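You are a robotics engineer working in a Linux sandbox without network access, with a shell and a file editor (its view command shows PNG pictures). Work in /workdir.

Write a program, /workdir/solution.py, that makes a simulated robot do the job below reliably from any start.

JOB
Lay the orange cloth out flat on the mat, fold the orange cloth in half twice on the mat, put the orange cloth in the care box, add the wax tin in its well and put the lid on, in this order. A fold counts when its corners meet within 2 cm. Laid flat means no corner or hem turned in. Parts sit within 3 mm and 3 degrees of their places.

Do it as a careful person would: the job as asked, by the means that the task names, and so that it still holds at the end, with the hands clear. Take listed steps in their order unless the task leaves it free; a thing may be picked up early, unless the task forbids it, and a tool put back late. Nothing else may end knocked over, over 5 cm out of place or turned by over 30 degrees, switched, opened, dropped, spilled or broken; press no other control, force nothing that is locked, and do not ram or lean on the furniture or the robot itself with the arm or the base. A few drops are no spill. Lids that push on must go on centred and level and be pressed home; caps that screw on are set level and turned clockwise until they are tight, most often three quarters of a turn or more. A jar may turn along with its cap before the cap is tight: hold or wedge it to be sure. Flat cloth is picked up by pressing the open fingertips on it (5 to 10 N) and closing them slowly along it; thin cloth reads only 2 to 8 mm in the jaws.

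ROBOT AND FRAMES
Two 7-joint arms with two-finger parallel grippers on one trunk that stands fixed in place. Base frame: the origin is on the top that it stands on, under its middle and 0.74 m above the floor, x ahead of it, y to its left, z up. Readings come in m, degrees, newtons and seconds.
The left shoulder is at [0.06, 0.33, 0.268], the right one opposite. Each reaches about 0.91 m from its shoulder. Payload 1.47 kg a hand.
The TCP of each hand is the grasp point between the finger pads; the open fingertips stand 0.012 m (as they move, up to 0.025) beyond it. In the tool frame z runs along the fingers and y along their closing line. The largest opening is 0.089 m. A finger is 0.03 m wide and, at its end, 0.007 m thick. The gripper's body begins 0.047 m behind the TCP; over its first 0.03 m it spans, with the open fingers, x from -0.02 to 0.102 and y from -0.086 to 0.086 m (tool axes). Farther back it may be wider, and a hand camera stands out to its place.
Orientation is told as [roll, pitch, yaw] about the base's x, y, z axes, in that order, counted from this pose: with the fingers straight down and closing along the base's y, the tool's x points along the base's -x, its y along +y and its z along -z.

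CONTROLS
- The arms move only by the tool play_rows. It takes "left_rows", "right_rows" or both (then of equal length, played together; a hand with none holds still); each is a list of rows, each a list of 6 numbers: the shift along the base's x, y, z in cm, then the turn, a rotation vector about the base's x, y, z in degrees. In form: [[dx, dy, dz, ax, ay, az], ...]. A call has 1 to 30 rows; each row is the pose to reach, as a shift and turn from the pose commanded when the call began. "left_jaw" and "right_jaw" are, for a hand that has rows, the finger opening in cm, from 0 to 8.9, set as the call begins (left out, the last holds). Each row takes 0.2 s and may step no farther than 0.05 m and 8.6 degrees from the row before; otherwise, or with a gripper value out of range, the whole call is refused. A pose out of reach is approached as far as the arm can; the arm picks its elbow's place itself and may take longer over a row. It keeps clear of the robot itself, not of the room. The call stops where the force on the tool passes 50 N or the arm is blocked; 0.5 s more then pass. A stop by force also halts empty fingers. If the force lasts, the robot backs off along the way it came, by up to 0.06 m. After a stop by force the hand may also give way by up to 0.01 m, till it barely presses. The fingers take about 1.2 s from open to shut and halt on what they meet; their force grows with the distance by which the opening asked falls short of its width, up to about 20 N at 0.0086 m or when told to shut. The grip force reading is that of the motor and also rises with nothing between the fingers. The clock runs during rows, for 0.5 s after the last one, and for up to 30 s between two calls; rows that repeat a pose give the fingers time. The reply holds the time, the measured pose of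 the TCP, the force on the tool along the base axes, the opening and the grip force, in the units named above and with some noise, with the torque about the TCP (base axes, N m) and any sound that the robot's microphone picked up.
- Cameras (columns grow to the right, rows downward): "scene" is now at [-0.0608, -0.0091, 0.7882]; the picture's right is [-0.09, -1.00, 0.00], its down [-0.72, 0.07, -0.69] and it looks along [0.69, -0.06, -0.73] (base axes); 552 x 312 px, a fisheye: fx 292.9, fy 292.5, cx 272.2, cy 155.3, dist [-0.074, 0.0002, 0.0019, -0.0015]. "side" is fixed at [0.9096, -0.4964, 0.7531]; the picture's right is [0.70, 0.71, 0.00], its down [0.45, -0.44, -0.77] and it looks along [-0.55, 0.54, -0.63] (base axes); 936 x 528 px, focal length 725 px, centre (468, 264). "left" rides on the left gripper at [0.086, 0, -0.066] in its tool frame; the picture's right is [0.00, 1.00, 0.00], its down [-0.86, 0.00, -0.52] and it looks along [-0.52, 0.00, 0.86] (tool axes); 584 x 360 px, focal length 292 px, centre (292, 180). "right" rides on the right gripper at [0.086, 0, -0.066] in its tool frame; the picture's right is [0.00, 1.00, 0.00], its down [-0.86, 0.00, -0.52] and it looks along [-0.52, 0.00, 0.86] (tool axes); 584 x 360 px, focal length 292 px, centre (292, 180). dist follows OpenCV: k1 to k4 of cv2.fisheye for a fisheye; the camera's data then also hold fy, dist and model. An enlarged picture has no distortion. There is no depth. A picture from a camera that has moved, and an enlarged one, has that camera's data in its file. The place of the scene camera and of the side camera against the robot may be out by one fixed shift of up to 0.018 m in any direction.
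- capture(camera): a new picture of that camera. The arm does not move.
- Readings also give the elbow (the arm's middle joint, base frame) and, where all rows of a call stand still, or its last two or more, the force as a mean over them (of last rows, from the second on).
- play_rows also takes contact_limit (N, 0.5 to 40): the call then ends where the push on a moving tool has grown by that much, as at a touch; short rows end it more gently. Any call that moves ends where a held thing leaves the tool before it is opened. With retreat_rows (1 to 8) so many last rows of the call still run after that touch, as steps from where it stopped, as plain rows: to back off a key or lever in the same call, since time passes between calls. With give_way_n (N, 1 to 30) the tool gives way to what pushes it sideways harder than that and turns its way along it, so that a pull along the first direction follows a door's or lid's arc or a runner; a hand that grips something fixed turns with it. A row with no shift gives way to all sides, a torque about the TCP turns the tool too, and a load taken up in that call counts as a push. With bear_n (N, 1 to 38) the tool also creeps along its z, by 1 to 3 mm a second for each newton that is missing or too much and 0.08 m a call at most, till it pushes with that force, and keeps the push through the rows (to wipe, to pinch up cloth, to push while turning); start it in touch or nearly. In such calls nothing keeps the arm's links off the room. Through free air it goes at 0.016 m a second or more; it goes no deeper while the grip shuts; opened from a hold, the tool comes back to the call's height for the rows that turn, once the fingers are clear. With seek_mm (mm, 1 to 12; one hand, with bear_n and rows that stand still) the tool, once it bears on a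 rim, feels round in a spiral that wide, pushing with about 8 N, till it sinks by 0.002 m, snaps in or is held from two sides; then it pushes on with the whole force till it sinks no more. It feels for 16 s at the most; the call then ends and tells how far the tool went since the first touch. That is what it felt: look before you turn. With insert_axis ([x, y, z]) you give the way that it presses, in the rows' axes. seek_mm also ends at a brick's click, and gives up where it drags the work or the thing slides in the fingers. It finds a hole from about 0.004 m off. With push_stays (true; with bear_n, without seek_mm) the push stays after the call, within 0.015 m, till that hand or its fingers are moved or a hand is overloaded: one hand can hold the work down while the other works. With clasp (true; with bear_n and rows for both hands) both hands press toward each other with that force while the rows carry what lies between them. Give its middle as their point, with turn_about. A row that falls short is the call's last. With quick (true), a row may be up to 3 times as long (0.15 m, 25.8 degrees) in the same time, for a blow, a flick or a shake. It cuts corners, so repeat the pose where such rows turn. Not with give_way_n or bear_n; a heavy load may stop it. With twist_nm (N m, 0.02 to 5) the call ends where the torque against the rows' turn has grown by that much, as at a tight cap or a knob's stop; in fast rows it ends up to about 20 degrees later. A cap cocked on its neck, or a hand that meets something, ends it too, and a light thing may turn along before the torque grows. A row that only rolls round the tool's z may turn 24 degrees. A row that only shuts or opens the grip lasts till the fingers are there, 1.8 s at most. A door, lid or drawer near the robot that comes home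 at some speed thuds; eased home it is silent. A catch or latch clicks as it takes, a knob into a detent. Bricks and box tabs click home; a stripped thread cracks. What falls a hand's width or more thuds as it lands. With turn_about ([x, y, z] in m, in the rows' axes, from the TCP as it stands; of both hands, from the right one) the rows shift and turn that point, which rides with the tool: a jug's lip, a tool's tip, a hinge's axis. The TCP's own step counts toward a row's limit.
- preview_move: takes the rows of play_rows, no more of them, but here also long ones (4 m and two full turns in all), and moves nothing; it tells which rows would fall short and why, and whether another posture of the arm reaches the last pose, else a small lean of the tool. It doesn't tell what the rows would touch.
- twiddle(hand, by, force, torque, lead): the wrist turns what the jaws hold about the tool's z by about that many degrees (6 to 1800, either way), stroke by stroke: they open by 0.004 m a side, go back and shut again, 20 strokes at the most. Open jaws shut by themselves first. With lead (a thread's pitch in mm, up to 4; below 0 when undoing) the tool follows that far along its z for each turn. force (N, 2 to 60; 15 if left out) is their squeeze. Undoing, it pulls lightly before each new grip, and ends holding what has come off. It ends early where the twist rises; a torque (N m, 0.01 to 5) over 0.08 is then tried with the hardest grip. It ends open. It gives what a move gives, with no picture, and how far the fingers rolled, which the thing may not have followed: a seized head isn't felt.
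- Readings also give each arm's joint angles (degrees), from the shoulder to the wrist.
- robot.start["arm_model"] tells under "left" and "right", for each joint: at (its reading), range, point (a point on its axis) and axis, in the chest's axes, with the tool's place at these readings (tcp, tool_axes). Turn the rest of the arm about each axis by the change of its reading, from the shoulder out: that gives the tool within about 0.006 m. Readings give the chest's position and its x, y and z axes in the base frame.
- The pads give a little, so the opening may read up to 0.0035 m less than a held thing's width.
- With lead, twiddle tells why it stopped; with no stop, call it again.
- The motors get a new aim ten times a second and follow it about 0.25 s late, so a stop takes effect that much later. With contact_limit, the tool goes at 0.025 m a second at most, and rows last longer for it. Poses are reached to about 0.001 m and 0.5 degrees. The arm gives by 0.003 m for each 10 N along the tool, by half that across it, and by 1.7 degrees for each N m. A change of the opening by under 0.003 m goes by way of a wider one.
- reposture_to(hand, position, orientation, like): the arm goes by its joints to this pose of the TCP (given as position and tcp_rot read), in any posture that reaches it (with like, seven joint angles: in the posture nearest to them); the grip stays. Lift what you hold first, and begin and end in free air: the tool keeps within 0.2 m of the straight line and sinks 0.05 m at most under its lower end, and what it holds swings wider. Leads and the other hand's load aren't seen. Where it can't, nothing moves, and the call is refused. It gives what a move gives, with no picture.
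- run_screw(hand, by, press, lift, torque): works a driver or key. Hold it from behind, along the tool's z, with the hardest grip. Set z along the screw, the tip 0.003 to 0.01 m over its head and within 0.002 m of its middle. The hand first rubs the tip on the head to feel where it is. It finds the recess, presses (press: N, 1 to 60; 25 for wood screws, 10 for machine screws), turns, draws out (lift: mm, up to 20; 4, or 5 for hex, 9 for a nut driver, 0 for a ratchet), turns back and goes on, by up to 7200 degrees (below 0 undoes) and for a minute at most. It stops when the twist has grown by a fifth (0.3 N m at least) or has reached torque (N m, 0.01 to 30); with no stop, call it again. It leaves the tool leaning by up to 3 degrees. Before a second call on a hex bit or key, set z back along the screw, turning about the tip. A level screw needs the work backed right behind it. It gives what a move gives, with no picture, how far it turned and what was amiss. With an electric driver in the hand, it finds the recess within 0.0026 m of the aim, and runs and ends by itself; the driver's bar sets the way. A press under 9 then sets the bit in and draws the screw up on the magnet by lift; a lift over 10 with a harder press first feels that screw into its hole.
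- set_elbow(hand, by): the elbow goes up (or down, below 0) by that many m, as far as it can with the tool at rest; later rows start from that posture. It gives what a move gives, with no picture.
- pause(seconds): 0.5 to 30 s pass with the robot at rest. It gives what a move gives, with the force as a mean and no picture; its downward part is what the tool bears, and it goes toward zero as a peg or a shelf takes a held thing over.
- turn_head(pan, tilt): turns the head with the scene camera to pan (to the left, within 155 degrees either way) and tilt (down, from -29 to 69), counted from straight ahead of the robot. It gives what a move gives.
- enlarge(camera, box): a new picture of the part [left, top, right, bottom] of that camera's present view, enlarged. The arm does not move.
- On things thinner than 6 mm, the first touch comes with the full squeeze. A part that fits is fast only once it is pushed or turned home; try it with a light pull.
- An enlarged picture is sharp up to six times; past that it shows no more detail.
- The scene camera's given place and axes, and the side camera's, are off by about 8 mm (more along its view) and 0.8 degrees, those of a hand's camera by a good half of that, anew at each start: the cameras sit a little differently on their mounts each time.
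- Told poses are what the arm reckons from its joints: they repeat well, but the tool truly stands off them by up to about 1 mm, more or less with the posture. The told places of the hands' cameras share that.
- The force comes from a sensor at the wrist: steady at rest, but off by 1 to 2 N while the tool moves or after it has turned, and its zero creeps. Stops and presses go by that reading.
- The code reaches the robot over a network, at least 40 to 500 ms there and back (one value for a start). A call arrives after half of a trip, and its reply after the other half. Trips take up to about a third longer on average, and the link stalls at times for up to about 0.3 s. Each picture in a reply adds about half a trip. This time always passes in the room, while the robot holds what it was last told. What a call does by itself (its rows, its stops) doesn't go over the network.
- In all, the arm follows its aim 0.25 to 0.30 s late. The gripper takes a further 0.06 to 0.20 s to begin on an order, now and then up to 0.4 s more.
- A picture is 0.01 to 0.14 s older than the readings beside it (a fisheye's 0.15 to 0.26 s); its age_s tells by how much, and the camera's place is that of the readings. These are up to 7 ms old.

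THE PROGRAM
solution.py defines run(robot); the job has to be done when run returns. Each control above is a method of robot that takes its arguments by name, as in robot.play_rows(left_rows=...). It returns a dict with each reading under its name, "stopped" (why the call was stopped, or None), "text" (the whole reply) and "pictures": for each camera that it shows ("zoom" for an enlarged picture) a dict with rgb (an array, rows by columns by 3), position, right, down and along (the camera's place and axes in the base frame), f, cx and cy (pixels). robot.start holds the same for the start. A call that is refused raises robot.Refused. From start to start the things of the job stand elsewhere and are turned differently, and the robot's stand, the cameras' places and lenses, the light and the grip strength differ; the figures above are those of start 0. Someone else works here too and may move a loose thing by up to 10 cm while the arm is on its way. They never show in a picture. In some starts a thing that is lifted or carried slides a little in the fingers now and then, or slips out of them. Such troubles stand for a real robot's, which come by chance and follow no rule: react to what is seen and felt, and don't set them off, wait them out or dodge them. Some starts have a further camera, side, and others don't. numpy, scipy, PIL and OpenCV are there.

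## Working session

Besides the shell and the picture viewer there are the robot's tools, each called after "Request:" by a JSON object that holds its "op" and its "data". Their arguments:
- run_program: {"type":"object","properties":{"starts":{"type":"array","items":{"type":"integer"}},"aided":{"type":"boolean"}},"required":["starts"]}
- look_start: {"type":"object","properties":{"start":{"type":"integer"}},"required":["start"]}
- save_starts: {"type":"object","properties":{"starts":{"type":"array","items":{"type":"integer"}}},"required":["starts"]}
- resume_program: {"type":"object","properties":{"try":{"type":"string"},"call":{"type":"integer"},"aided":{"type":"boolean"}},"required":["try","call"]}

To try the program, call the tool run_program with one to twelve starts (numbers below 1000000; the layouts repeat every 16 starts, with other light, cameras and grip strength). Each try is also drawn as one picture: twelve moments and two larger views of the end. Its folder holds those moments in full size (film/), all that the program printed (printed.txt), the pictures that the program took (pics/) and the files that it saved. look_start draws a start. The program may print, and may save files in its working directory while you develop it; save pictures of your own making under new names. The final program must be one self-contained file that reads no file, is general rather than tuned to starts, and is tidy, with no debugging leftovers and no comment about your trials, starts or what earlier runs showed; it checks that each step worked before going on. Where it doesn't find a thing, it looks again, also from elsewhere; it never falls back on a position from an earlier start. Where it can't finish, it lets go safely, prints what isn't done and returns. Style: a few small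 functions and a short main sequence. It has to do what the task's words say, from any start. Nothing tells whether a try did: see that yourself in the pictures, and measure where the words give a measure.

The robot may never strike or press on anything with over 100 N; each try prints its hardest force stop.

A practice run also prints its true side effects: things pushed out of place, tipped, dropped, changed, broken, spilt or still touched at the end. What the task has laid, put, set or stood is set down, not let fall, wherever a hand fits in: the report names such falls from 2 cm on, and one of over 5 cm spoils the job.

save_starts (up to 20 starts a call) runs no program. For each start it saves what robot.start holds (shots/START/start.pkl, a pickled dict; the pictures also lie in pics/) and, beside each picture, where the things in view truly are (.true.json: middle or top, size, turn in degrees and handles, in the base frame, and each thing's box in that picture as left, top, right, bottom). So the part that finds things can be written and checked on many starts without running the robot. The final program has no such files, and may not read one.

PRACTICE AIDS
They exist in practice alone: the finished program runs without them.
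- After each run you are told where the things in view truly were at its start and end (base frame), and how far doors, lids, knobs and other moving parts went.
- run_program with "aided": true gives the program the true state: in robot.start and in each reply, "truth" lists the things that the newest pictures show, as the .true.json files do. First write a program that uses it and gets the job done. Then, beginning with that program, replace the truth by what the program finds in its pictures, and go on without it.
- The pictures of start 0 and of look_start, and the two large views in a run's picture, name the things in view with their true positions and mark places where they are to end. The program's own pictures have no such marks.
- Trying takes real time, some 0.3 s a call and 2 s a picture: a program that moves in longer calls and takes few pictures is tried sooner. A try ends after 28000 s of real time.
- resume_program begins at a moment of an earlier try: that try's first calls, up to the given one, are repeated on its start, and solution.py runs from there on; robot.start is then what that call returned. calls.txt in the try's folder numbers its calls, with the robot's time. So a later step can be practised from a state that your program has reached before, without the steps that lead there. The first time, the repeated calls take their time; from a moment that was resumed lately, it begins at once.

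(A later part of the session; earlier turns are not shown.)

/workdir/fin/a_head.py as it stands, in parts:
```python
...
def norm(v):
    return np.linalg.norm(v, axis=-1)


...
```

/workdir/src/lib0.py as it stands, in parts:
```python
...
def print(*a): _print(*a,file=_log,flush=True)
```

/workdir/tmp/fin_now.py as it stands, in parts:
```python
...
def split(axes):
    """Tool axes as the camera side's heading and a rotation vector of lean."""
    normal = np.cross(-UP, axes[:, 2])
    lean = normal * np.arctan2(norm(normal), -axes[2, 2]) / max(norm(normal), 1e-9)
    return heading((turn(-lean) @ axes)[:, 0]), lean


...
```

```bash
cd /workdir && python - <<'E'
import numpy as np, itertools
R={76:([[0.415,0.543,0.007],[0.418,0.539,0.008],[0.416,0.538,0.011],[0.405,0.54,0.01]],(0.235,0.52),(0.33,0.456),(0.359,0.455,90)),
77:([[0.427,0.573,0.007],[0.419,0.563,0.024],[0.432,0.561,0.011],[0.428,0.562,0.007]],(0.233,0.573),(0.329,0.505),(0.359,0.505,90)),
78:([[0.777,0.251,0.006],[0.774,0.244,0.012],[0.781,0.238,0.011],[0.778,0.242,0.006]],(0.632,0.378),(0.656,0.262),(0.679,0.242,48)),
79:([[0.416,0.595,0.006],[0.41,0.593,0.011],[0.417,0.592,0.01],[0.418,0.594,0.009]],(0.232,0.572),(0.33,0.506),(0.359,0.505,90)),
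80:([[0.793,0.257,0.009],[0.792,0.251,0.012],[0.793,0.247,0.014],[0.79,0.26,0.012]],(0.64,0.381),(0.661,0.266),(0.682,0.245,45)),
81:([[0.779,0.26,0.009],[0.779,0.261,0.007],[0.78,0.267,0.006],[0.766,0.271,0.024]],(0.636,0.378),(0.659,0.264),(0.68,0.244,46)),
82:([[0.79,0.255,0.006],[0.786,0.258,0.011],[0.792,0.25,0.011],[0.79,0.251,0.007]],(0.639,0.382),(0.662,0.266),(0.681,0.245,45)),
83:([[0.793,0.236,0.008],[0.792,0.243,0.009],[0.787,0.245,0.013],[0.79,0.255,0.006]],(0.639,0.379),(0.66,0.264),(0.681,0.244,45)),
84:([[0.437,0.561,0.011],[0.434,0.569,0.006],[0.445,0.56,0.007],[0.44,0.561,0.009]],(0.239,0.57),(0.334,0.503),(0.365,0.501,89)),
85:([[0.782,0.225,0.01],[0.779,0.242,0.006],[0.773,0.231,0.015],[0.775,0.236,0.014]],(0.635,0.376),(0.659,0.263),(0.679,0.243,46))}
for s,(c,t,l,b) in R.items():
    c=np.array(c); a=np.radians(b[2]); M=np.array([[np.cos(a),-np.sin(a)],[np.sin(a),np.cos(a)]])
    mid=np.array(b[:2])-M@[0,-.03]
    g3=max(np.linalg.norm(p-q) for p,q in itertools.combinations(c,2)); g2=max(np.linalg.norm((p-q)[:2]) for p,q in itertools.combinations(c,2))
    print(s,'gap3 %.1f gap2 %.1f'%(g3*1e3,g2*1e3),'tin local',(M.T@(np.array(t)-mid)*1e3).round(1),'lid',(M.T@(np.array(l)-mid)*1e3).round(1),'corner local',((c[:,:2]-mid)@M*1e3).round(0).tolist())
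E
cat fin/e_fold.py; ls runs/085_start81/pics | tail -40; ls runs/085_start77/pics | tail -40; nproc
```

```text
76 gap3 13.2 gap2 13.0 tin local [65. 94.] lid [ 1. -1.] corner local [[88.0, -86.0], [84.0, -89.0], [83.0, -87.0], [85.0, -76.0]]
77 gap3 21.3 gap2 13.2 tin local [68. 96.] lid [ 0. -0.] corner local [[68.0, -98.0], [58.0, -90.0], [56.0, -103.0], [57.0, -99.0]]
78 gap3 14.5 gap2 13.6 tin local [69.6 95.9] lid [-0.5  0.5] corner local [[72.0, -97.0], [65.0, -99.0], [65.0, -108.0], [66.0, -104.0]]
79 gap3 8.3 gap2 8.1 tin local [67. 97.] lid [ 1. -1.] corner local [[90.0, -87.0], [88.0, -81.0], [87.0, -88.0], [89.0, -89.0]]
80 gap3 13.5 gap2 13.3 tin local [66.5 95.9] lid [ 0.  -0.3] corner local [[87.0, -100.0], [82.0, -104.0], [80.0, -107.0], [87.0, -96.0]]
81 gap3 23.6 gap2 17.0 tin local [65.8 94.7] lid [-0.2 -1. ] corner local [[80.0, -90.0], [81.0, -89.0], [86.0, -86.0], [79.0, -73.0]]
82 gap3 10.0 gap2 10.0 tin local [67.2 96.6] lid [ 1.4 -1.7] corner local [[84.0, -100.0], [83.0, -95.0], [82.0, -105.0], [81.0, -103.0]]
83 gap3 19.3 gap2 19.2 tin local [65.8 95.2] lid [-0.7 -1. ] corner local [[74.0, -115.0], [78.0, -109.0], [76.0, -104.0], [85.0, -99.0]]
84 gap3 14.2 gap2 14.2 tin local [66.8 97.2] lid [1.5 1. ] corner local [[61.0, -101.0], [69.0, -98.0], [60.0, -109.0], [61.0, -104.0]]
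85 gap3 17.7 gap2 17.3 tin local [65.1 94. ] lid [ 0.5 -1.7] corner local [[59.0, -117.0], [69.0, -103.0], [57.0, -106.0], [62.0, -104.0]]
# ---------------------------------------------------------------- folding and packing the cloth

def middles(cloth, line):
    """The middles of the two opposite sides that follow each other along a heading."""
    corners = cloth.quad()
    halves = (corners + np.roll(corners, 1, 0)) / 2
    ahead = np.argmax((halves - np.roll(halves, 2, 0)) @ way(line))
    return halves[ahead - 2], halves[ahead]


def check_size(cloth, long_side):
    """The cloth, checked to be a neat rectangle half as wide as when open."""
    corners = cloth.quad()
    excess = np.sort(norm(corners - np.roll(corners, 1, 0))) - np.repeat([SIDE / 2, long_side], 2)
    log('   excess', excess, norm(corners[:, None] - cloth.outline).min(1)) #D
    if excess.min() < -.014 or excess.max() > .016 or norm(corners[:, None] - cloth.outline).min(1).max() > .02:
        raise Trouble('a fold did not come out neatly')
    return cloth


def folding_spot(mat, box):
    """Where on the mat the half-folded cloth lies well for both hands, away from the box."""
    room = mat.half - np.maximum(abs(mat.axes()) @ [.085, .155], abs(mat.axes()) @ [0, .169])
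    return mat.point(np.clip([-mat.local(box.xy)[0], mat.local([.37, .12])[1]], -room, room))


def fold_once(rig, cloth, mat, spot):
    """Lifts the cloth by its middle line, so that the halves hang together, and lays it down forward."""
    right, left = middles(cloth, mat.yaw)
    line = heading(left - right)
    ahead = .0015 * way(line - 90)
    places = {'left': left - .016 * way(line) + ahead, 'right': right + .016 * way(line) + ahead}
    if not pinch(rig, {hand: (xy, pitched(hand, xy, line)) for hand, xy in places.items()}):
        raise Trouble('the cloth was not caught for the first fold')
    hold = Hold(rig, HANDS)
    top, spin = spot - [.14, 0], wrap(90 - hold.line)
    hold.go([(hold.middle, .06, 0, LEVEL), (hold.middle, .16, 0, LEVEL), (top, .17, spin, LEVEL)], .03)
    if has_cloth(rig, HANDS):
        hold.tighten(top, .17, spin, hold.span + .02)
        hold.span += .004
    st(rig, 'hang') #D
    hold.lay(spot + [.06, 0], 0, spin, ((.195, .135, -5), (.13, .1, -15), (.06, .05, -25), (0, .016, -30)))
    hold.release(.02, 0, .035)
    half = see_cloth(rig, spot)
    dbg(rig, half, {}, 0, 'FOLDED', .2); gaps(rig, 'FOLD1') #D
    return check_size(half, SIDE)


def scoop(rig, edge, inward, facing, roll, rise, lead, thickness):
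    """One finger pins the cloth while the other pushes its edge into an arch, so that every layer is gripped."""
    opening, along = .058, way(inward)
    touch_down(rig, {'left': (edge + .025 * along, leaning(roll, inward) @ hand_down(facing))}, opening, 7)
    st(rig, 'pinned', ['left']); peek(rig, at(edge, .01), .05) #D
    step = (opening - .035) / round((opening - .035) / .006)
    while opening > .036:
        opening -= step
        slide(rig, ['left'], step / 2 * along, 7, jaw=opening)
    st(rig, 'arched', ['left']); peek(rig, at(edge, .01), .05) #D
    position, axes = rig.pose('left')
    for narrower, up in ((.026, rise), (.014, .002), (0, 0)):
        position, opening = position + at(lead * (opening - narrower) / 2 * along, up), narrower
        if rig.move({'left': [(position, axes)] * 2}, .006, jaw=opening):
            rig.move({'left': [(position, axes)] * 2}, .006, jaw=opening)
        peek(rig, at(edge, .01), .05) #D
    st(rig, 'scooped', ['left']); gaps(rig, 'scooped'); peek(rig, rig.tip('left'), .1) #D
    if not thickness < rig.opening('left') < .025:
        raise Trouble('not every layer of the cloth was caught')
    return Hold(rig, ['left'], upright=True)


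def smooth(rig, xy, offset, facing, opening):
    """Strokes the top layer by an offset, ending at a place."""
    axes, ahead = hand_down(facing), unit(offset)
    path = [tip_pose(at(xy - offset - back * ahead, z), axes, opening) for back, z in ((.035, .08), (.03, .028), (0, .017))]
    rig.travel({'left': path[0]}, opening)
    rig.move({'left': path[1:]}, .02)
    press(rig, ['left'], 4)
    slide(rig, ['left'], offset, 3, 3 + int(norm(offset) / .008))
    rig.shift(['left'], .08 * UP)


def see_quarter(rig, near, z, toward):
    """A close view of the twice-folded cloth, its free corner and how far the top layer falls short of that."""
    view = rig.look('left', near, .4)
    cloth = Cloth(rig.zoom(view, at(near, z), .13), near, z, .15)
    tag = 'FOLD2' if z < .01 else 'PACKED'; gaps(rig, tag); keep(rig, view, near, tag) #D
    if not .2 < cloth.share < .3 or cloth.creases() > .3:
        raise Trouble('the cloth does not lie folded twice')
    log('   short', cloth.shortfall(toward)[1], 'share %.3f' % cloth.share) #D
    return check_size(cloth, SIDE / 2), *cloth.shortfall(toward)


def even_out(rig, near, toward):
    """Strokes the top layer until its corner meets the others, which lie along a heading."""
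    for strokes_left in (2, 1, 0):
        cloth, corner, short = see_quarter(rig, near, .008, toward)
        if norm(short) < (.011 if strokes_left else .013):
            return cloth
        if norm(short) > .026 or not strokes_left:
            raise Trouble('the corners of the folded cloth do not meet')
        smooth(rig, corner + .04 * unit(cloth.middle - corner), short - .005 * unit(short), toward - 45, .01)


def fold_again(rig, cloth):
    """Carries one end of the half-folded cloth over to the other."""
    start, goal = middles(cloth, 90)
    toward, middle = heading(goal - start), (start + goal) / 2
    corner = goal - .03 * way(toward) + .055 * way(toward + 90)
    touch_down(rig, {'left': (corner, hand_down(toward - 90))}, .01, 4)
    slide(rig, ['left'], .0075 * way(toward + 12), 4, 4)
    rig.shift(['left'], .06 * UP)
    gaps(rig, 'shifted'); peek(rig, at(middle, 0), .12) #D
    hold = scoop(rig, start, toward, toward - 90, 3, .004, 1.1, .004)
    arc = ((-.085, .035, 0), (-.047, .075, 0), (0, .09, -10), (.042, .075, -20), (.078, .04, -30), (.098, .02, -35))
    hold.go([(middle + ahead * way(toward) + .04 * max(ahead, 0) * way(toward + 90), z, 0, leaning(roll, toward))
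             for ahead, z, roll in arc], .025)
    hold.release(.035, toward, .04)
    gaps(rig, 'released'); peek(rig, at(goal - .07 * way(toward), 0), .1) #D
    smooth(rig, goal - .025 * way(toward) + .012 * way(toward + 90), .008 * way(toward), toward, WIDE)
    gaps(rig, 'stroked'); peek(rig, at(goal - .07 * way(toward), 0), .1) #D
    return even_out(rig, (middle + goal) / 2, toward + 45)


def pack(rig, cloth, box):
    """Takes the cloth by its first fold and trails it in over the box's far rim."""
    find(rig, box)
    hems, fold = middles(cloth, 0)
    inward, bay = heading(hems - fold), box.point(BAY)
    hold = scoop(rig, fold, inward, inward - 90, 4.5, .003, 1, .0066)
    spin, end = wrap(box.yaw - inward), box.point(BAY - [.028, 0])
    hold.go([(hold.middle, z, 0, LEVEL) for z in (.04, .19)], .035)
    st(rig, 'hang', ['left']); gaps(rig, 'hang'); peek(rig, rig.tip('left') - .04 * UP, .1) #D
    profile = (.168, .19, 0), (.168, .16, 0), (.118, .12, 0), (.068, .09, 0), (.023, .065, 0), (.003, .04, 0), (0, .02, 0)
    hold.lay(end, box.yaw + 180, spin, profile)
    if not has_cloth(rig, ['left']):
        raise Trouble('the cloth slipped out')
    gaps(rig, 'down'); peek(rig, at(bay, .03)) #D
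    let_go(rig, ['left'], .05)
    gaps(rig, 'laid'); peek(rig, at(bay, .03)) #D
    packed, _, short = see_quarter(rig, bay, .015, box.yaw - 45)
    dbg(rig, packed, {}, 0, 'PACKED', .2); log('   bay', abs(box.local(packed.outline) - BAY).max(0)) #D
    if norm(short) > .015 or (abs(box.local(packed.outline) - BAY) > BAY_HALF + .006).any():
        raise Trouble('the cloth does not lie neatly in the box')

237_left.json
237_left.png
238_zoom.json
238_zoom.png
240_left.json
240_left.png
258_left.json
258_left.png
259_zoom.json
259_zoom.png
261_left.json
261_left.png
264_left.json
264_left.png
272_right.json
272_right.png
274_right.json
274_right.png
287_left.json
287_left.png
290_left.json
290_left.png
293_left.json
293_left.png
297_right.json
297_right.png
299_right.json
299_right.png
312_left.json
312_left.png
315_left.json
315_left.png
317_left.json
317_left.png
335_left.json
335_left.png
337_left.json
337_left.png
339_left.json
339_left.png
253_left.json
253_left.png
268_left.json
268_left.png
283_left.json
283_left.png
295_left.json
295_left.png
310_left.json
310_left.png
340_left.json
340_left.png
341_zoom.json
341_zoom.png
344_left.json
344_left.png
362_left.json
362_left.png
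363_zoom.json
363_zoom.png
365_left.json
365_left.png
369_right.json
369_right.png
374_right.json
374_right.png
376_right.json
376_right.png
392_left.json
392_left.png
395_left.json
395_left.png
397_left.json
397_left.png
416_left.json
416_left.png
418_left.json
418_left.png
421_left.json
421_left.png
2
```

```bash
cd /workdir && python - <<'E'
from PIL import Image, ImageDraw
import glob,os
ims=[]
for s in range(76,86):
    z=sorted(glob.glob(f'runs/085_start{s}/pics/*_zoom.png'), key=lambda p:int(os.path.basename(p).split('_')[0]))
    print(s,[os.path.basename(p) for p in z])
    im=Image.open(z[-1]).convert('RGB'); print(im.size)
    im=im.resize((480,int(480*im.size[1]/im.size[0]))); ImageDraw.Draw(im).text((5,5),str(s),fill=(255,255,0)); ims.append(im)
h=max(i.size[1] for i in ims)
W=Image.new('RGB',(480*4,h*3))
for k,i in enumerate(ims): W.paste(i,(480*(k%4),h*(k//4)))
W.save('tmp/packed085.png')
E
grep -n "" runs/085_start81/calls.txt | sed -n 215,262p | cut -c1-220
```

```text
76 ['266_zoom.png', '287_zoom.png']
(584, 360)
77 ['341_zoom.png', '363_zoom.png']
(584, 360)
78 ['525_zoom.png', '537_zoom.png', '557_zoom.png']
(584, 360)
79 ['174_zoom.png', '196_zoom.png']
(584, 360)
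80 ['203_zoom.png', '214_zoom.png', '235_zoom.png', '812_zoom.png', '823_zoom.png', '844_zoom.png']
(584, 360)
81 ['238_zoom.png', '259_zoom.png']
(584, 360)
82 ['173_zoom.png', '195_zoom.png']
(584, 360)
83 ['221_zoom.png', '242_zoom.png']
(584, 360)
84 ['404_zoom.png', '426_zoom.png']
(584, 360)
85 ['206_zoom.png', '219_zoom.png', '241_zoom.png', '704_zoom.png', '725_zoom.png']
(584, 360)
215:215 486.5 s play_rows
216:216 488.5 s play_rows
217:217 488.5 s capture
218:218 488.6 s enlarge
219:219 489.6 s play_rows
220:220 489.6 s capture
221:221 493.3 s play_rows
222:222 494.5 s set_elbow
223:223 494.6 s capture
224:224 495.5 s play_rows
225:225 499.9 s play_rows
226:226 501.3 s set_elbow
227:227 501.4 s preview_move
228:228 506.0 s play_rows
229:229 507.1 s set_elbow
230:230 507.1 s capture
231:231 508.7 s play_rows
232:232 508.7 s capture
233:233 510.7 s play_rows
234:234 512.3 s play_rows
235:235 514.1 s play_rows
236:236 514.9 s play_rows
237:237 515.7 s play_rows
238:238 518.1 s play_rows
239:239 519.7 s play_rows
240:240 521.7 s play_rows
241:241 525.3 s play_rows
242:242 526.3 s set_elbow
243:243 528.4 s play_rows
244:244 528.4 s capture
245:245 532.0 s play_rows
246:246 533.1 s set_elbow
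247:247 533.1 s capture
248:248 534.1 s play_rows
249:249 535.1 s play_rows
250:250 535.2 s capture
251:251 539.0 s play_rows
252:252 539.1 s preview_move
253:253 542.9 s play_rows
254:254 543.0 s capture
255:255 544.4 s play_rows
256:256 544.5 s capture
257:257 546.5 s play_rows
258:258 548.0 s play_rows
259:259 550.0 s play_rows
260:260 550.8 s play_rows
261:261 553.8 s play_rows
262:262 554.6 s play_rows
```

View /workdir/tmp/packed085.png

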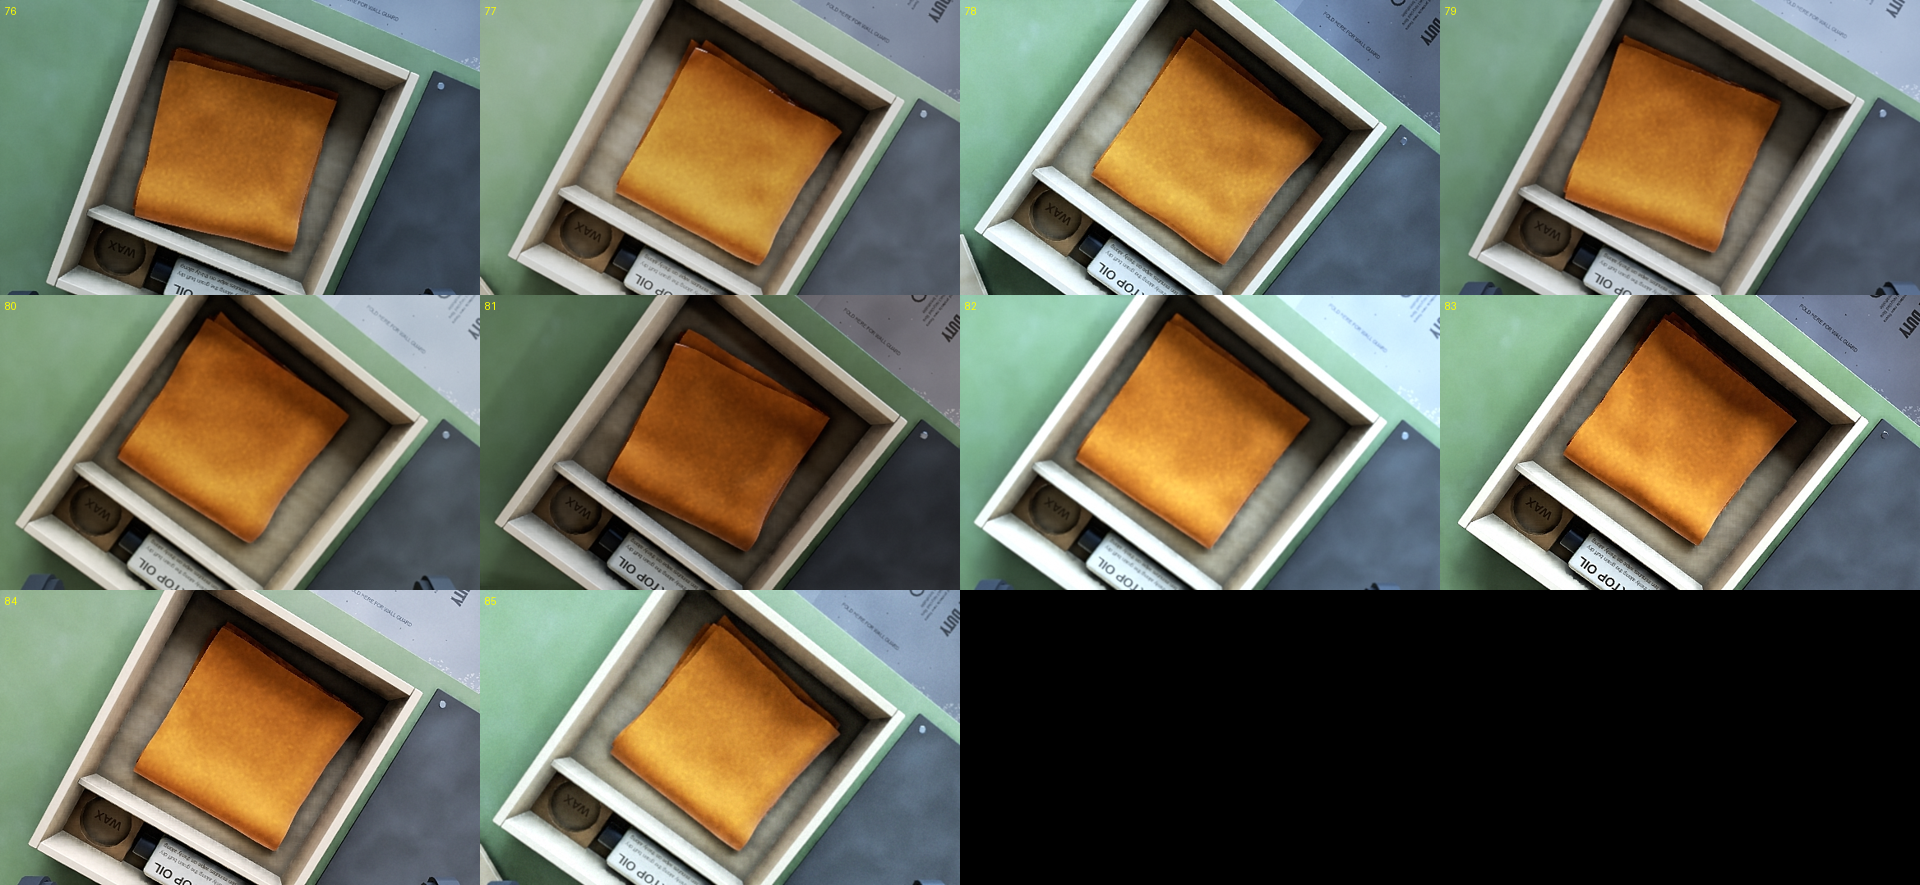

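```bash
cd /workdir; python - <<'E'
from PIL import Image
P=['runs/085_start77/pics/341_zoom.png','runs/085_start77/pics/363_zoom.png','runs/085_start81/pics/238_zoom.png','runs/085_start81/pics/259_zoom.png']
W=Image.new('RGB',(876*2,540*2))
for k,p in enumerate(P): W.paste(Image.open(p).convert('RGB').resize((876,540),Image.LANCZOS),(876*(k%2),540*(k//2)))
W.save('tmp/raised085.png')
E
ls -la --time-style=full-iso runs | tail -42; for d in runs/082*; do echo == $d; tail -25 $d/printed.txt | cut -c1-260; done
```

```text
drwxr-xr-x   4 agent agent  4096 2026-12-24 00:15:25.019433988 +0000 073_start42
drwxr-xr-x   4 agent agent  4096 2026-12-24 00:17:06.143429446 +0000 074_start42
drwxr-xr-x   4 agent agent  4096 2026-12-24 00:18:48.771424837 +0000 075_start42
drwxr-xr-x   4 agent agent  4096 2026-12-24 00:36:28.851377230 +0000 076_start42
drwxr-xr-x   4 agent agent  4096 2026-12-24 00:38:11.071372640 +0000 077_start42
drwxr-xr-x   4 agent agent  4096 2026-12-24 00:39:58.775367803 +0000 078_start42
drwxr-xr-x   4 agent agent  4096 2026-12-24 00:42:39.723360575 +0000 079_start42
drwxr-xr-x   4 agent agent  4096 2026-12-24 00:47:30.063347536 +0000 080_start42
drwxr-xr-x   4 agent agent  4096 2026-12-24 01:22:04.771254363 +0000 081_start64
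drwxr-xr-x   4 agent agent  4096 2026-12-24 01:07:57.347292420 +0000 081_start65
drwxr-xr-x   4 agent agent  4096 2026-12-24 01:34:43.551220287 +0000 081_start66
drwxr-xr-x   4 agent agent  4096 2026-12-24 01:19:26.587261467 +0000 081_start67
drwxr-xr-x   4 agent agent  4096 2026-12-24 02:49:28.403018878 +0000 081_start68
drwxr-xr-x   4 agent agent  4096 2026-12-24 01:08:02.063292208 +0000 081_start69
drwxr-xr-x   4 agent agent  4096 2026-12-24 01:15:38.243271722 +0000 081_start70
drwxr-xr-x   4 agent agent  4096 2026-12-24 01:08:09.339291882 +0000 081_start71
drwxr-xr-x   4 agent agent  4096 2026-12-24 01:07:03.391294843 +0000 081_start72
drwxr-xr-x   4 agent agent  4096 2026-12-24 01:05:19.819299494 +0000 081_start73
drwxr-xr-x   4 agent agent  4096 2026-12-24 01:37:51.067211866 +0000 081_start74
drwxr-xr-x   4 agent agent  4096 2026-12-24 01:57:04.091160085 +0000 081_start75
drwxr-xr-x   4 agent agent  4096 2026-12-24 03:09:18.830965417 +0000 082_start67
drwxr-xr-x   4 agent agent  4096 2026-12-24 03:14:32.526951329 +0000 083_start64
drwxr-xr-x   4 agent agent  4096 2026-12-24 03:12:55.210955699 +0000 083_start66
drwxr-xr-x   4 agent agent  4096 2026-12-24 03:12:35.570956581 +0000 083_start68
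drwxr-xr-x   4 agent agent  4096 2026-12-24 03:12:43.562956222 +0000 083_start70
drwxr-xr-x   4 agent agent  4096 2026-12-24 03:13:06.662955185 +0000 083_start73
drwxr-xr-x   4 agent agent  4096 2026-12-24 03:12:34.182956644 +0000 083_start75
drwxr-xr-x   4 agent agent  4096 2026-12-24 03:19:02.806939191 +0000 084_start64
drwxr-xr-x   4 agent agent  4096 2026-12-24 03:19:14.698938657 +0000 084_start68
drwxr-xr-x   4 agent agent  4096 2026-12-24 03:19:23.902938244 +0000 084_start72
drwxr-xr-x   4 agent agent  4096 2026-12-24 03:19:25.478938173 +0000 084_start74
drwxr-xr-x   4 agent agent  4096 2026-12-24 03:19:45.322937282 +0000 084_start75
drwxr-xr-x   4 agent agent  4096 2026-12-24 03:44:43.666869993 +0000 085_start76
drwxr-xr-x   4 agent agent  4096 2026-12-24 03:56:12.630839052 +0000 085_start77
drwxr-xr-x   4 agent agent  4096 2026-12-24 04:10:19.142801036 +0000 085_start78
drwxr-xr-x   4 agent agent  4096 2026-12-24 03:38:18.234887302 +0000 085_start79
drwxr-xr-x   4 agent agent  4096 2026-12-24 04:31:27.274744086 +0000 085_start80
drwxr-xr-x   4 agent agent  4096 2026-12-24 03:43:03.286874501 +0000 085_start81
drwxr-xr-x   4 agent agent  4096 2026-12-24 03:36:58.382890888 +0000 085_start82
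drwxr-xr-x   4 agent agent  4096 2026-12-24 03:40:19.514881856 +0000 085_start83
drwxr-xr-x   4 agent agent  4096 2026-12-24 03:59:47.654829396 +0000 085_start84
drwxr-xr-x   4 agent agent  4096 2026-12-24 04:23:12.066766325 +0000 085_start85
== runs/082_start67
```

View /workdir/tmp/raised085.png

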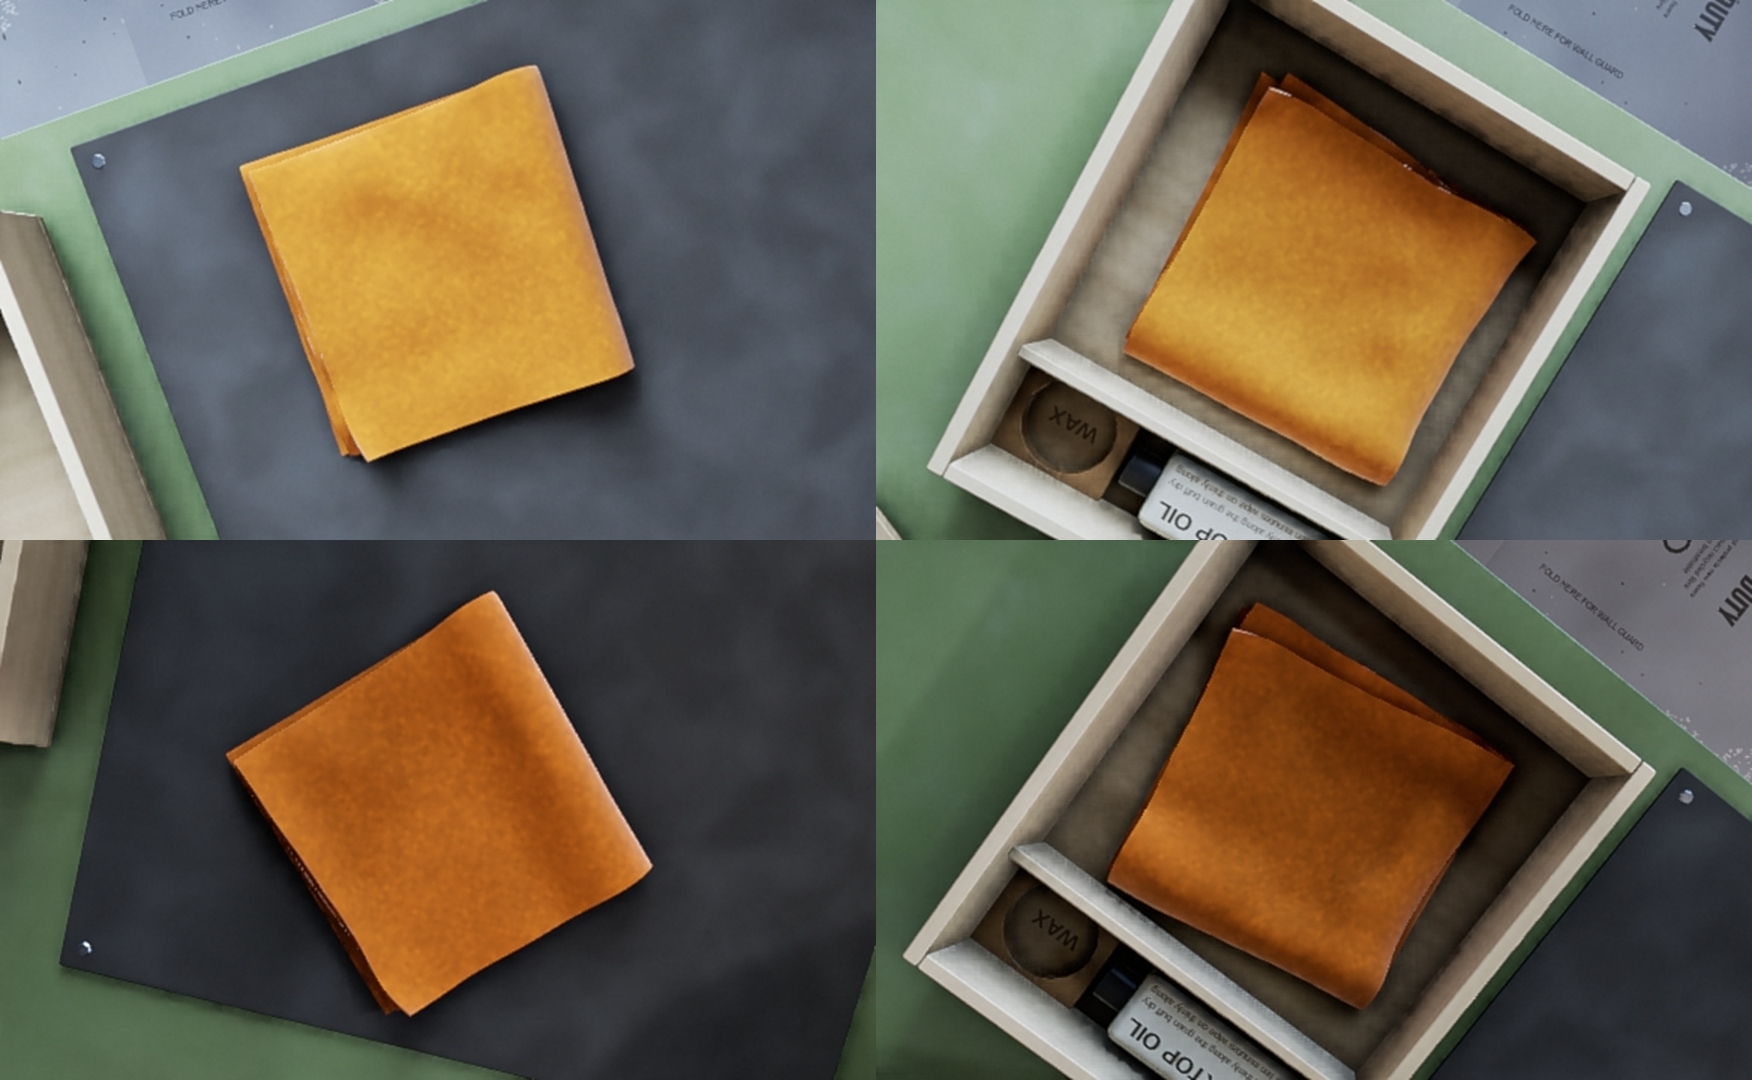

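```bash
cd /workdir && cat mky.sh; ls -t src | head -5; cat src/$(ls -t src | head -1) | head -60; cat fin/g_main.py; grep -n "def gaps" -A22 -r src fin | head -40; grep -n "def peek" -A14 -r src fin | head -20; grep -n "def touch_down" -B32 -A45 fin/c_motion.py fin/e_cloth.py | cut -d- -f3- | head -130; grep -n "def shortfall" -A28 fin/*.py | cut -d- -f3-
```

```text
sed "/^def run/,\$d" fin/g_main.py > src/g.py
./mk.sh fin/a_head.py fin/b_vision.py fin/c_motion.py fin/d_find.py fin/e_cloth.py fin/e_fold.py fin/f_parts.py src/g.py fin/z_debug.py src/q.py $1
g.py
x9.py
args.py
x8.py
x7.py
# ---------------------------------------------------------------- the job

MOVES = 80  # how many moves may be spent on laying the cloth flat


def make_safe(rig):
    """Sets down whatever the hands hold, lets go and takes them out of the way."""
    with suppress(Trouble, rig.robot.Refused):
        for hand in HANDS:
            if rig.opening(hand) > .001 and rig.state[hand + '_gripper_force'] > 4:
                rig.shift([hand], min(0, .02 - rig.tip(hand)[2]) * UP, step=.02, contact_limit=4)
                rig.hold([hand], 3, jaw=min(rig.opening(hand) + .025, WIDE))
        rig.move({hand: [(at(rig.position(hand), max(rig.position(hand)[2], .2)), rig.axes(hand))] for hand in HANDS})
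        rig.hold(HANDS, 1, jaw=WIDE)
        for hand in sorted(HANDS, key=lambda hand: -rig.position(hand)[2]):
            park(rig, hand)


def persist(rig, tries, step, *things):
    """Does a step, and begins it afresh as often as allowed when it goes wrong."""
    for left in reversed(range(tries)):
        try:
            return step(rig, *things)
        except (Trouble, rig.robot.Refused) as trouble:
            log('TROUBLE', step.__name__, rig.state['clock'], trouble) #D
            make_safe(rig)
            if 'come to lie' in str(trouble): raise #D
            if not left:
                raise Trouble(str(trouble)) from trouble
            print(f'Beginning the step again, because {trouble}.')


def stow_cloth(rig, mat, box, chance, moves):
    """Lays the cloth flat, folds it twice and packs it."""
    flat = lay_flat(rig, mat, box, chance, moves)
    half = fold_once(rig, flat, mat, folding_spot(mat, box))
    pack(rig, fold_again(rig, half), box)


# ---------------------------------------------------------------- the job

def make_safe(rig):
    """Sets down whatever the hands hold, lets go and takes them out of the way."""
    with suppress(Trouble, rig.robot.Refused):
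        for hand in HANDS:
            if rig.opening(hand) > .001 and rig.state[hand + '_gripper_force'] > 4:
                rig.shift([hand], min(0, .02 - rig.tip(hand)[2]) * UP, step=.02, contact_limit=4)
                rig.hold([hand], 3, jaw=min(rig.opening(hand) + .025, WIDE))
        rig.move({hand: [(at(rig.position(hand), max(rig.position(hand)[2], .2)), rig.axes(hand))] for hand in HANDS})
        rig.hold(HANDS, 1, jaw=WIDE)
        for hand in sorted(HANDS, key=lambda hand: -rig.position(hand)[2]):
            park(rig, hand)


def persist(rig, tries, step, *things):
    """Does a step, and begins it afresh as often as allowed when it goes wrong."""
    for left in reversed(range(tries)):
        try:
            return step(rig, *things)
        except (Trouble, rig.robot.Refused) as trouble:
            log('TROUBLE', step.__name__, rig.state['clock'], trouble) #D
            make_safe(rig)
            if 'come to lie' in str(trouble): raise #D
            if not left or isinstance(trouble, TimeUp):
                raise Trouble(str(trouble)) from trouble
            print(f'Beginning the step again, because {trouble}.')


def stow_cloth(rig, mat, box, chance):
    """Lays the cloth flat, folds it twice and packs it."""
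    flat = lay_flat(rig, mat, box, chance)
    half = fold_once(rig, flat, mat, folding_spot(mat, box))
    pack(rig, fold_again(rig, half), box)


def run(robot):
    robot = Spy(robot) #D
    rig, (mat, box, lid, tin) = Rig(robot), make_things()
    to_do = ['cloth laid flat, folded and packed', 'wax tin in its well', 'lid on']
    try:
        persist(rig, 2, survey, mat, box, [lid, tin])
        log('mat', mat.pose.tolist(), rig.cameras['left'].mount.tolist(), rig.cameras['left'].greens[0].tolist(), 'box', box.pose.tolist(), 'lid', lid.pose.tolist(), 'tin', tin.pose.tolist()) #D
        steps = ((10, stow_cloth, mat, box, np.random.default_rng(0)),
                 (8, put_tin, tin, box, lid, mat), (10, put_lid, lid, box, mat))
        for step in steps:
            try: persist(rig, *step); log('DONE', step[1].__name__, rig.state['clock']) #D
            except Exception as e: import traceback; log('FAILED', step[1].__name__, traceback.format_exc()[-900:]); make_safe(rig) #D
            continue #D
            persist(rig, *step)
            to_do.pop(0)
        make_safe(rig)
    except Trouble as trouble:
        print(f'Stopped, because {trouble}. Not done: {"; ".join(to_do)}.')
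fin/z_debug.py:55:def gaps(rig,tag):
fin/z_debug.py-56-    rig.view('left'); t=rig.robot.truth.get('orange cloth')
fin/z_debug.py-57-    if not t: return
fin/z_debug.py-58-    c=np.array(t['own_corners']); d=norm(c[:,None]-c)
fin/z_debug.py-59-    log('   gaps',tag,(c*1000).round().astype(int).tolist(),(d[np.triu_indices(4,1)]*1000).round().astype(int).tolist(),t['lies_open'],t['top_z'])
fin/z_debug.py-60-def peek(rig,p,half=.12):
fin/z_debug.py-61-    if PEEK: sidezoom(rig,p,half)
fin/z_debug.py-62-PEEK=True
fin/z_debug.py-63-def resumed(robot,matpose,mount=None,green=None,boxpose=None):
fin/z_debug.py-64-    rig=Rig(Spy(robot)); mat,box,lid,tin=make_things(); mat.pose[:3]=matpose[:3]
fin/z_debug.py-65-    if mount: rig.cameras['left'].mount=np.array(mount)
fin/z_debug.py-66-    if green: rig.cameras['left'].greens=[np.array(green)]*5
fin/z_debug.py-67-    if boxpose: box.pose[:3]=boxpose[:3]; box.yaws=box.yaw+np.arange(-30,31,3)
fin/z_debug.py-68-    rig.hold(HANDS,1)
fin/z_debug.py-69-    return rig,mat,box,lid,tin
fin/z_debug.py-70-def truth(rig,thing,box=None):
fin/z_debug.py-71-    rig.view('left'); T=rig.robot.truth; t=T.get({'lid':'box lid'}.get(thing.name,thing.name))
fin/z_debug.py-72-    if not t: return
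fin/z_debug.py-73-    txt=''
fin/z_debug.py-74-    if box is not None and 'care box' in T:
fin/z_debug.py-75-        b=T['care box']; txt='in box %s yaw %.1f'%(np.array([way(b['yaw']),way(b['yaw']+90)])@(np.array(t['centre'][:2])-b['centre'][:2])-(WELL if thing.round else 0),wrap(t['yaw']-b['yaw']))
fin/z_debug.py-76-    log('      true',{k:v for k,v in t.items() if k not in('box','name','handles')},txt)
fin/z_debug.py-77-def hung(rig): rig.view('left'); own(rig,'hung')
fin/z_debug.py:60:def peek(rig,p,half=.12):
fin/z_debug.py-61-    if PEEK: sidezoom(rig,p,half)
fin/z_debug.py-62-PEEK=True
fin/z_debug.py-63-def resumed(robot,matpose,mount=None,green=None,boxpose=None):
fin/z_debug.py-64-    rig=Rig(Spy(robot)); mat,box,lid,tin=make_things(); mat.pose[:3]=matpose[:3]
fin/z_debug.py-65-    if mount: rig.cameras['left'].mount=np.array(mount)
fin/z_debug.py-66-    if green: rig.cameras['left'].greens=[np.array(green)]*5
fin/z_debug.py-67-    if boxpose: box.pose[:3]=boxpose[:3]; box.yaws=box.yaw+np.arange(-30,31,3)
fin/z_debug.py-68-    rig.hold(HANDS,1)
fin/z_debug.py-69-    return rig,mat,box,lid,tin
fin/z_debug.py-70-def truth(rig,thing,box=None):
fin/z_debug.py-71-    rig.view('left'); T=rig.robot.truth; t=T.get({'lid':'box lid'}.get(thing.name,thing.name))
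fin/z_debug.py-72-    if not t: return
fin/z_debug.py-73-    txt=''
fin/z_debug.py-74-    if box is not None and 'care box' in T:
def see_cloth(rig, near):
    """The cloth from straight above; the table is searched if it is not near the given place."""
    searches = wide_searches(rig)
    for _ in range(5):
        cloth = Cloth(look_at(rig, near, .54), near)
        if cloth.share <= .05:
            near = spot_cloth(next(searches, [cloth.view]))
        elif norm(cloth.middle - near) > .13:
            near = cloth.middle
        else:
            return cloth
    raise Trouble('the cloth was not found')


# ---------------------------------------------------------------- handling the cloth

CLOTH_TOP, TABLE_EDGE = .0045, .21
BAY, BAY_HALF, BOX_FLOOR = np.array([0, -.029]), np.array([.0975, .0935]), .005
SIGNS = {'left': 1, 'right': -1}


def work_spot(mat):
    """The place on the mat, near its middle, where both hands work with ease."""
    away = mat.xy - SHOULDER['left']
    return mat.xy + np.clip(max(0, .4 - norm(away)) * unit(away), -.035, .035)


def pitched(hand, xy, facing):
    """Tool axes that put both fingertips on the table, or None."""
    return leaned(hand, at(xy, CLOTH_TOP), hand_down(facing), facing, 32)


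fin/e_cloth.py:131:def touch_down(rig, grips, opening, force):
    """Presses the open fingertips on the cloth; grips gives each hand's place and tool axes."""
    def poses(gap, apart=np.zeros(2)):
        return {hand: tip_pose(at(xy + SIGNS[hand] * apart, CLOTH_TOP + gap + .015 * abs(axes[2, 0])), axes, opening)
                for hand, (xy, axes) in grips.items()}
    between = grips['left'][0] - grips['right'][0] if len(grips) > 1 else np.ones(2)
    rig.travel(poses(.09, unit(between) * np.clip(.25 - norm(between), 0, .1) / 2), opening)
    rig.move({hand: [pose] for hand, pose in poses(.04).items()}, .03)
    rig.move({hand: [pose] for hand, pose in poses(.002).items()}, .01, contact_limit=9)
    if max(rig.tip(hand)[2] for hand in grips) > .03:
        rig.shift(grips, .1 * UP)
        raise Blocked('something is in the way of the fingers')
    press(rig, grips, force)


def has_cloth(rig, hands):
    return all(.001 < rig.opening(hand) < .025 for hand in hands)


def pinch(rig, grips, opening=.06):
    """Gathers cloth between the fingers; tells whether every hand has some."""
    try:
        touch_down(rig, grips, opening, 9)
    except Blocked:
        return False
    if rig.hold(grips, 4, jaw=0, bear_n=9):
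        rig.hold(grips, 4, jaw=0)
    st(rig, 'pinch', grips) #D
    if has_cloth(rig, grips):
        return True
    let_go(rig, grips, opening)
    return False


class Hold:
    """One or two hands that hold the cloth and carry it as one."""

    def __init__(self, rig, hands, upright=False):
        self.rig, self.hands = rig, list(hands)
        self.middle = np.mean([rig.tip(hand)[:2] for hand in hands], 0)
        self.line = heading(rig.tip('left') - rig.tip('right'))
        self.axes = {hand: hand_down(split(rig.axes(hand))[0]) if upright else rig.axes(hand) for hand in hands}
        self.span = self.spacing()

    def spacing(self):
        return norm(self.rig.tip('left') - self.rig.tip('right')) * (len(self.hands) - 1)
fin/e_cloth.py:65:    def shortfall(self, toward):
        """The corner that lies farthest along a heading, and the way from the top layer's corner to it."""
        corners, steps = self.quad(), np.arange(-.008, .05, .0004)
        k = np.argmax(corners @ way(toward))
        sides = unit(corners[[k - 1, k - 3]] - corners[k])
        points = at(corners[k] + steps[:, None, None] * sides[0] + steps[:, None] * sides[1], self.z)
        grey, shorts = np.log(sample(self.view.rgb.mean(2).astype(np.float32), self.view.project(points)) + 5), []
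        for image in (grey.T, grey):
            image = gaussian_filter1d(image, 6, axis=0)
            edge = abs(gaussian_filter1d(image, 1.5, order=1) - gaussian_filter1d(image, 5, order=1))
            sharp = edge[(steps > .007) & (steps < .027)] > 7 * np.median(edge[60:, 60:])
            shorts.append(max(np.median(np.where(sharp, steps, 0).max(1)) - .002, 0))
        return corners[k], -np.array(shorts) @ sides

    def creases(self):
        """How much of its inner part, in square centimetres, shows sharp edges."""
        grey = np.log(cv2.GaussianBlur(self.view.rgb.mean(2).astype(np.float32), (0, 0), 1.5) + 5)
        slope = np.hypot(*np.gradient(self.grid.draw(self.view, grey)))
        return ((slope > .08) * cv2.erode(self.mask, np.ones((41, 41), np.uint8))).sum() * (100 * self.grid.cell) ** 2

    def is_flat(self, least):
        """Whether it shows at least that share of its area, four full sides, four corners and no pleat."""
        corners = self.quad()
        sides, gaps = norm(corners - np.roll(corners, 1, 0)), norm(corners[:, None] - self.outline).min(1)
        return self.share > least and sides.min() > least * SIDE and gaps.max() < .01 and self.creases() < 1


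def spot_cloth(views):
    """Where the views show most of the cloth's colour."""
```

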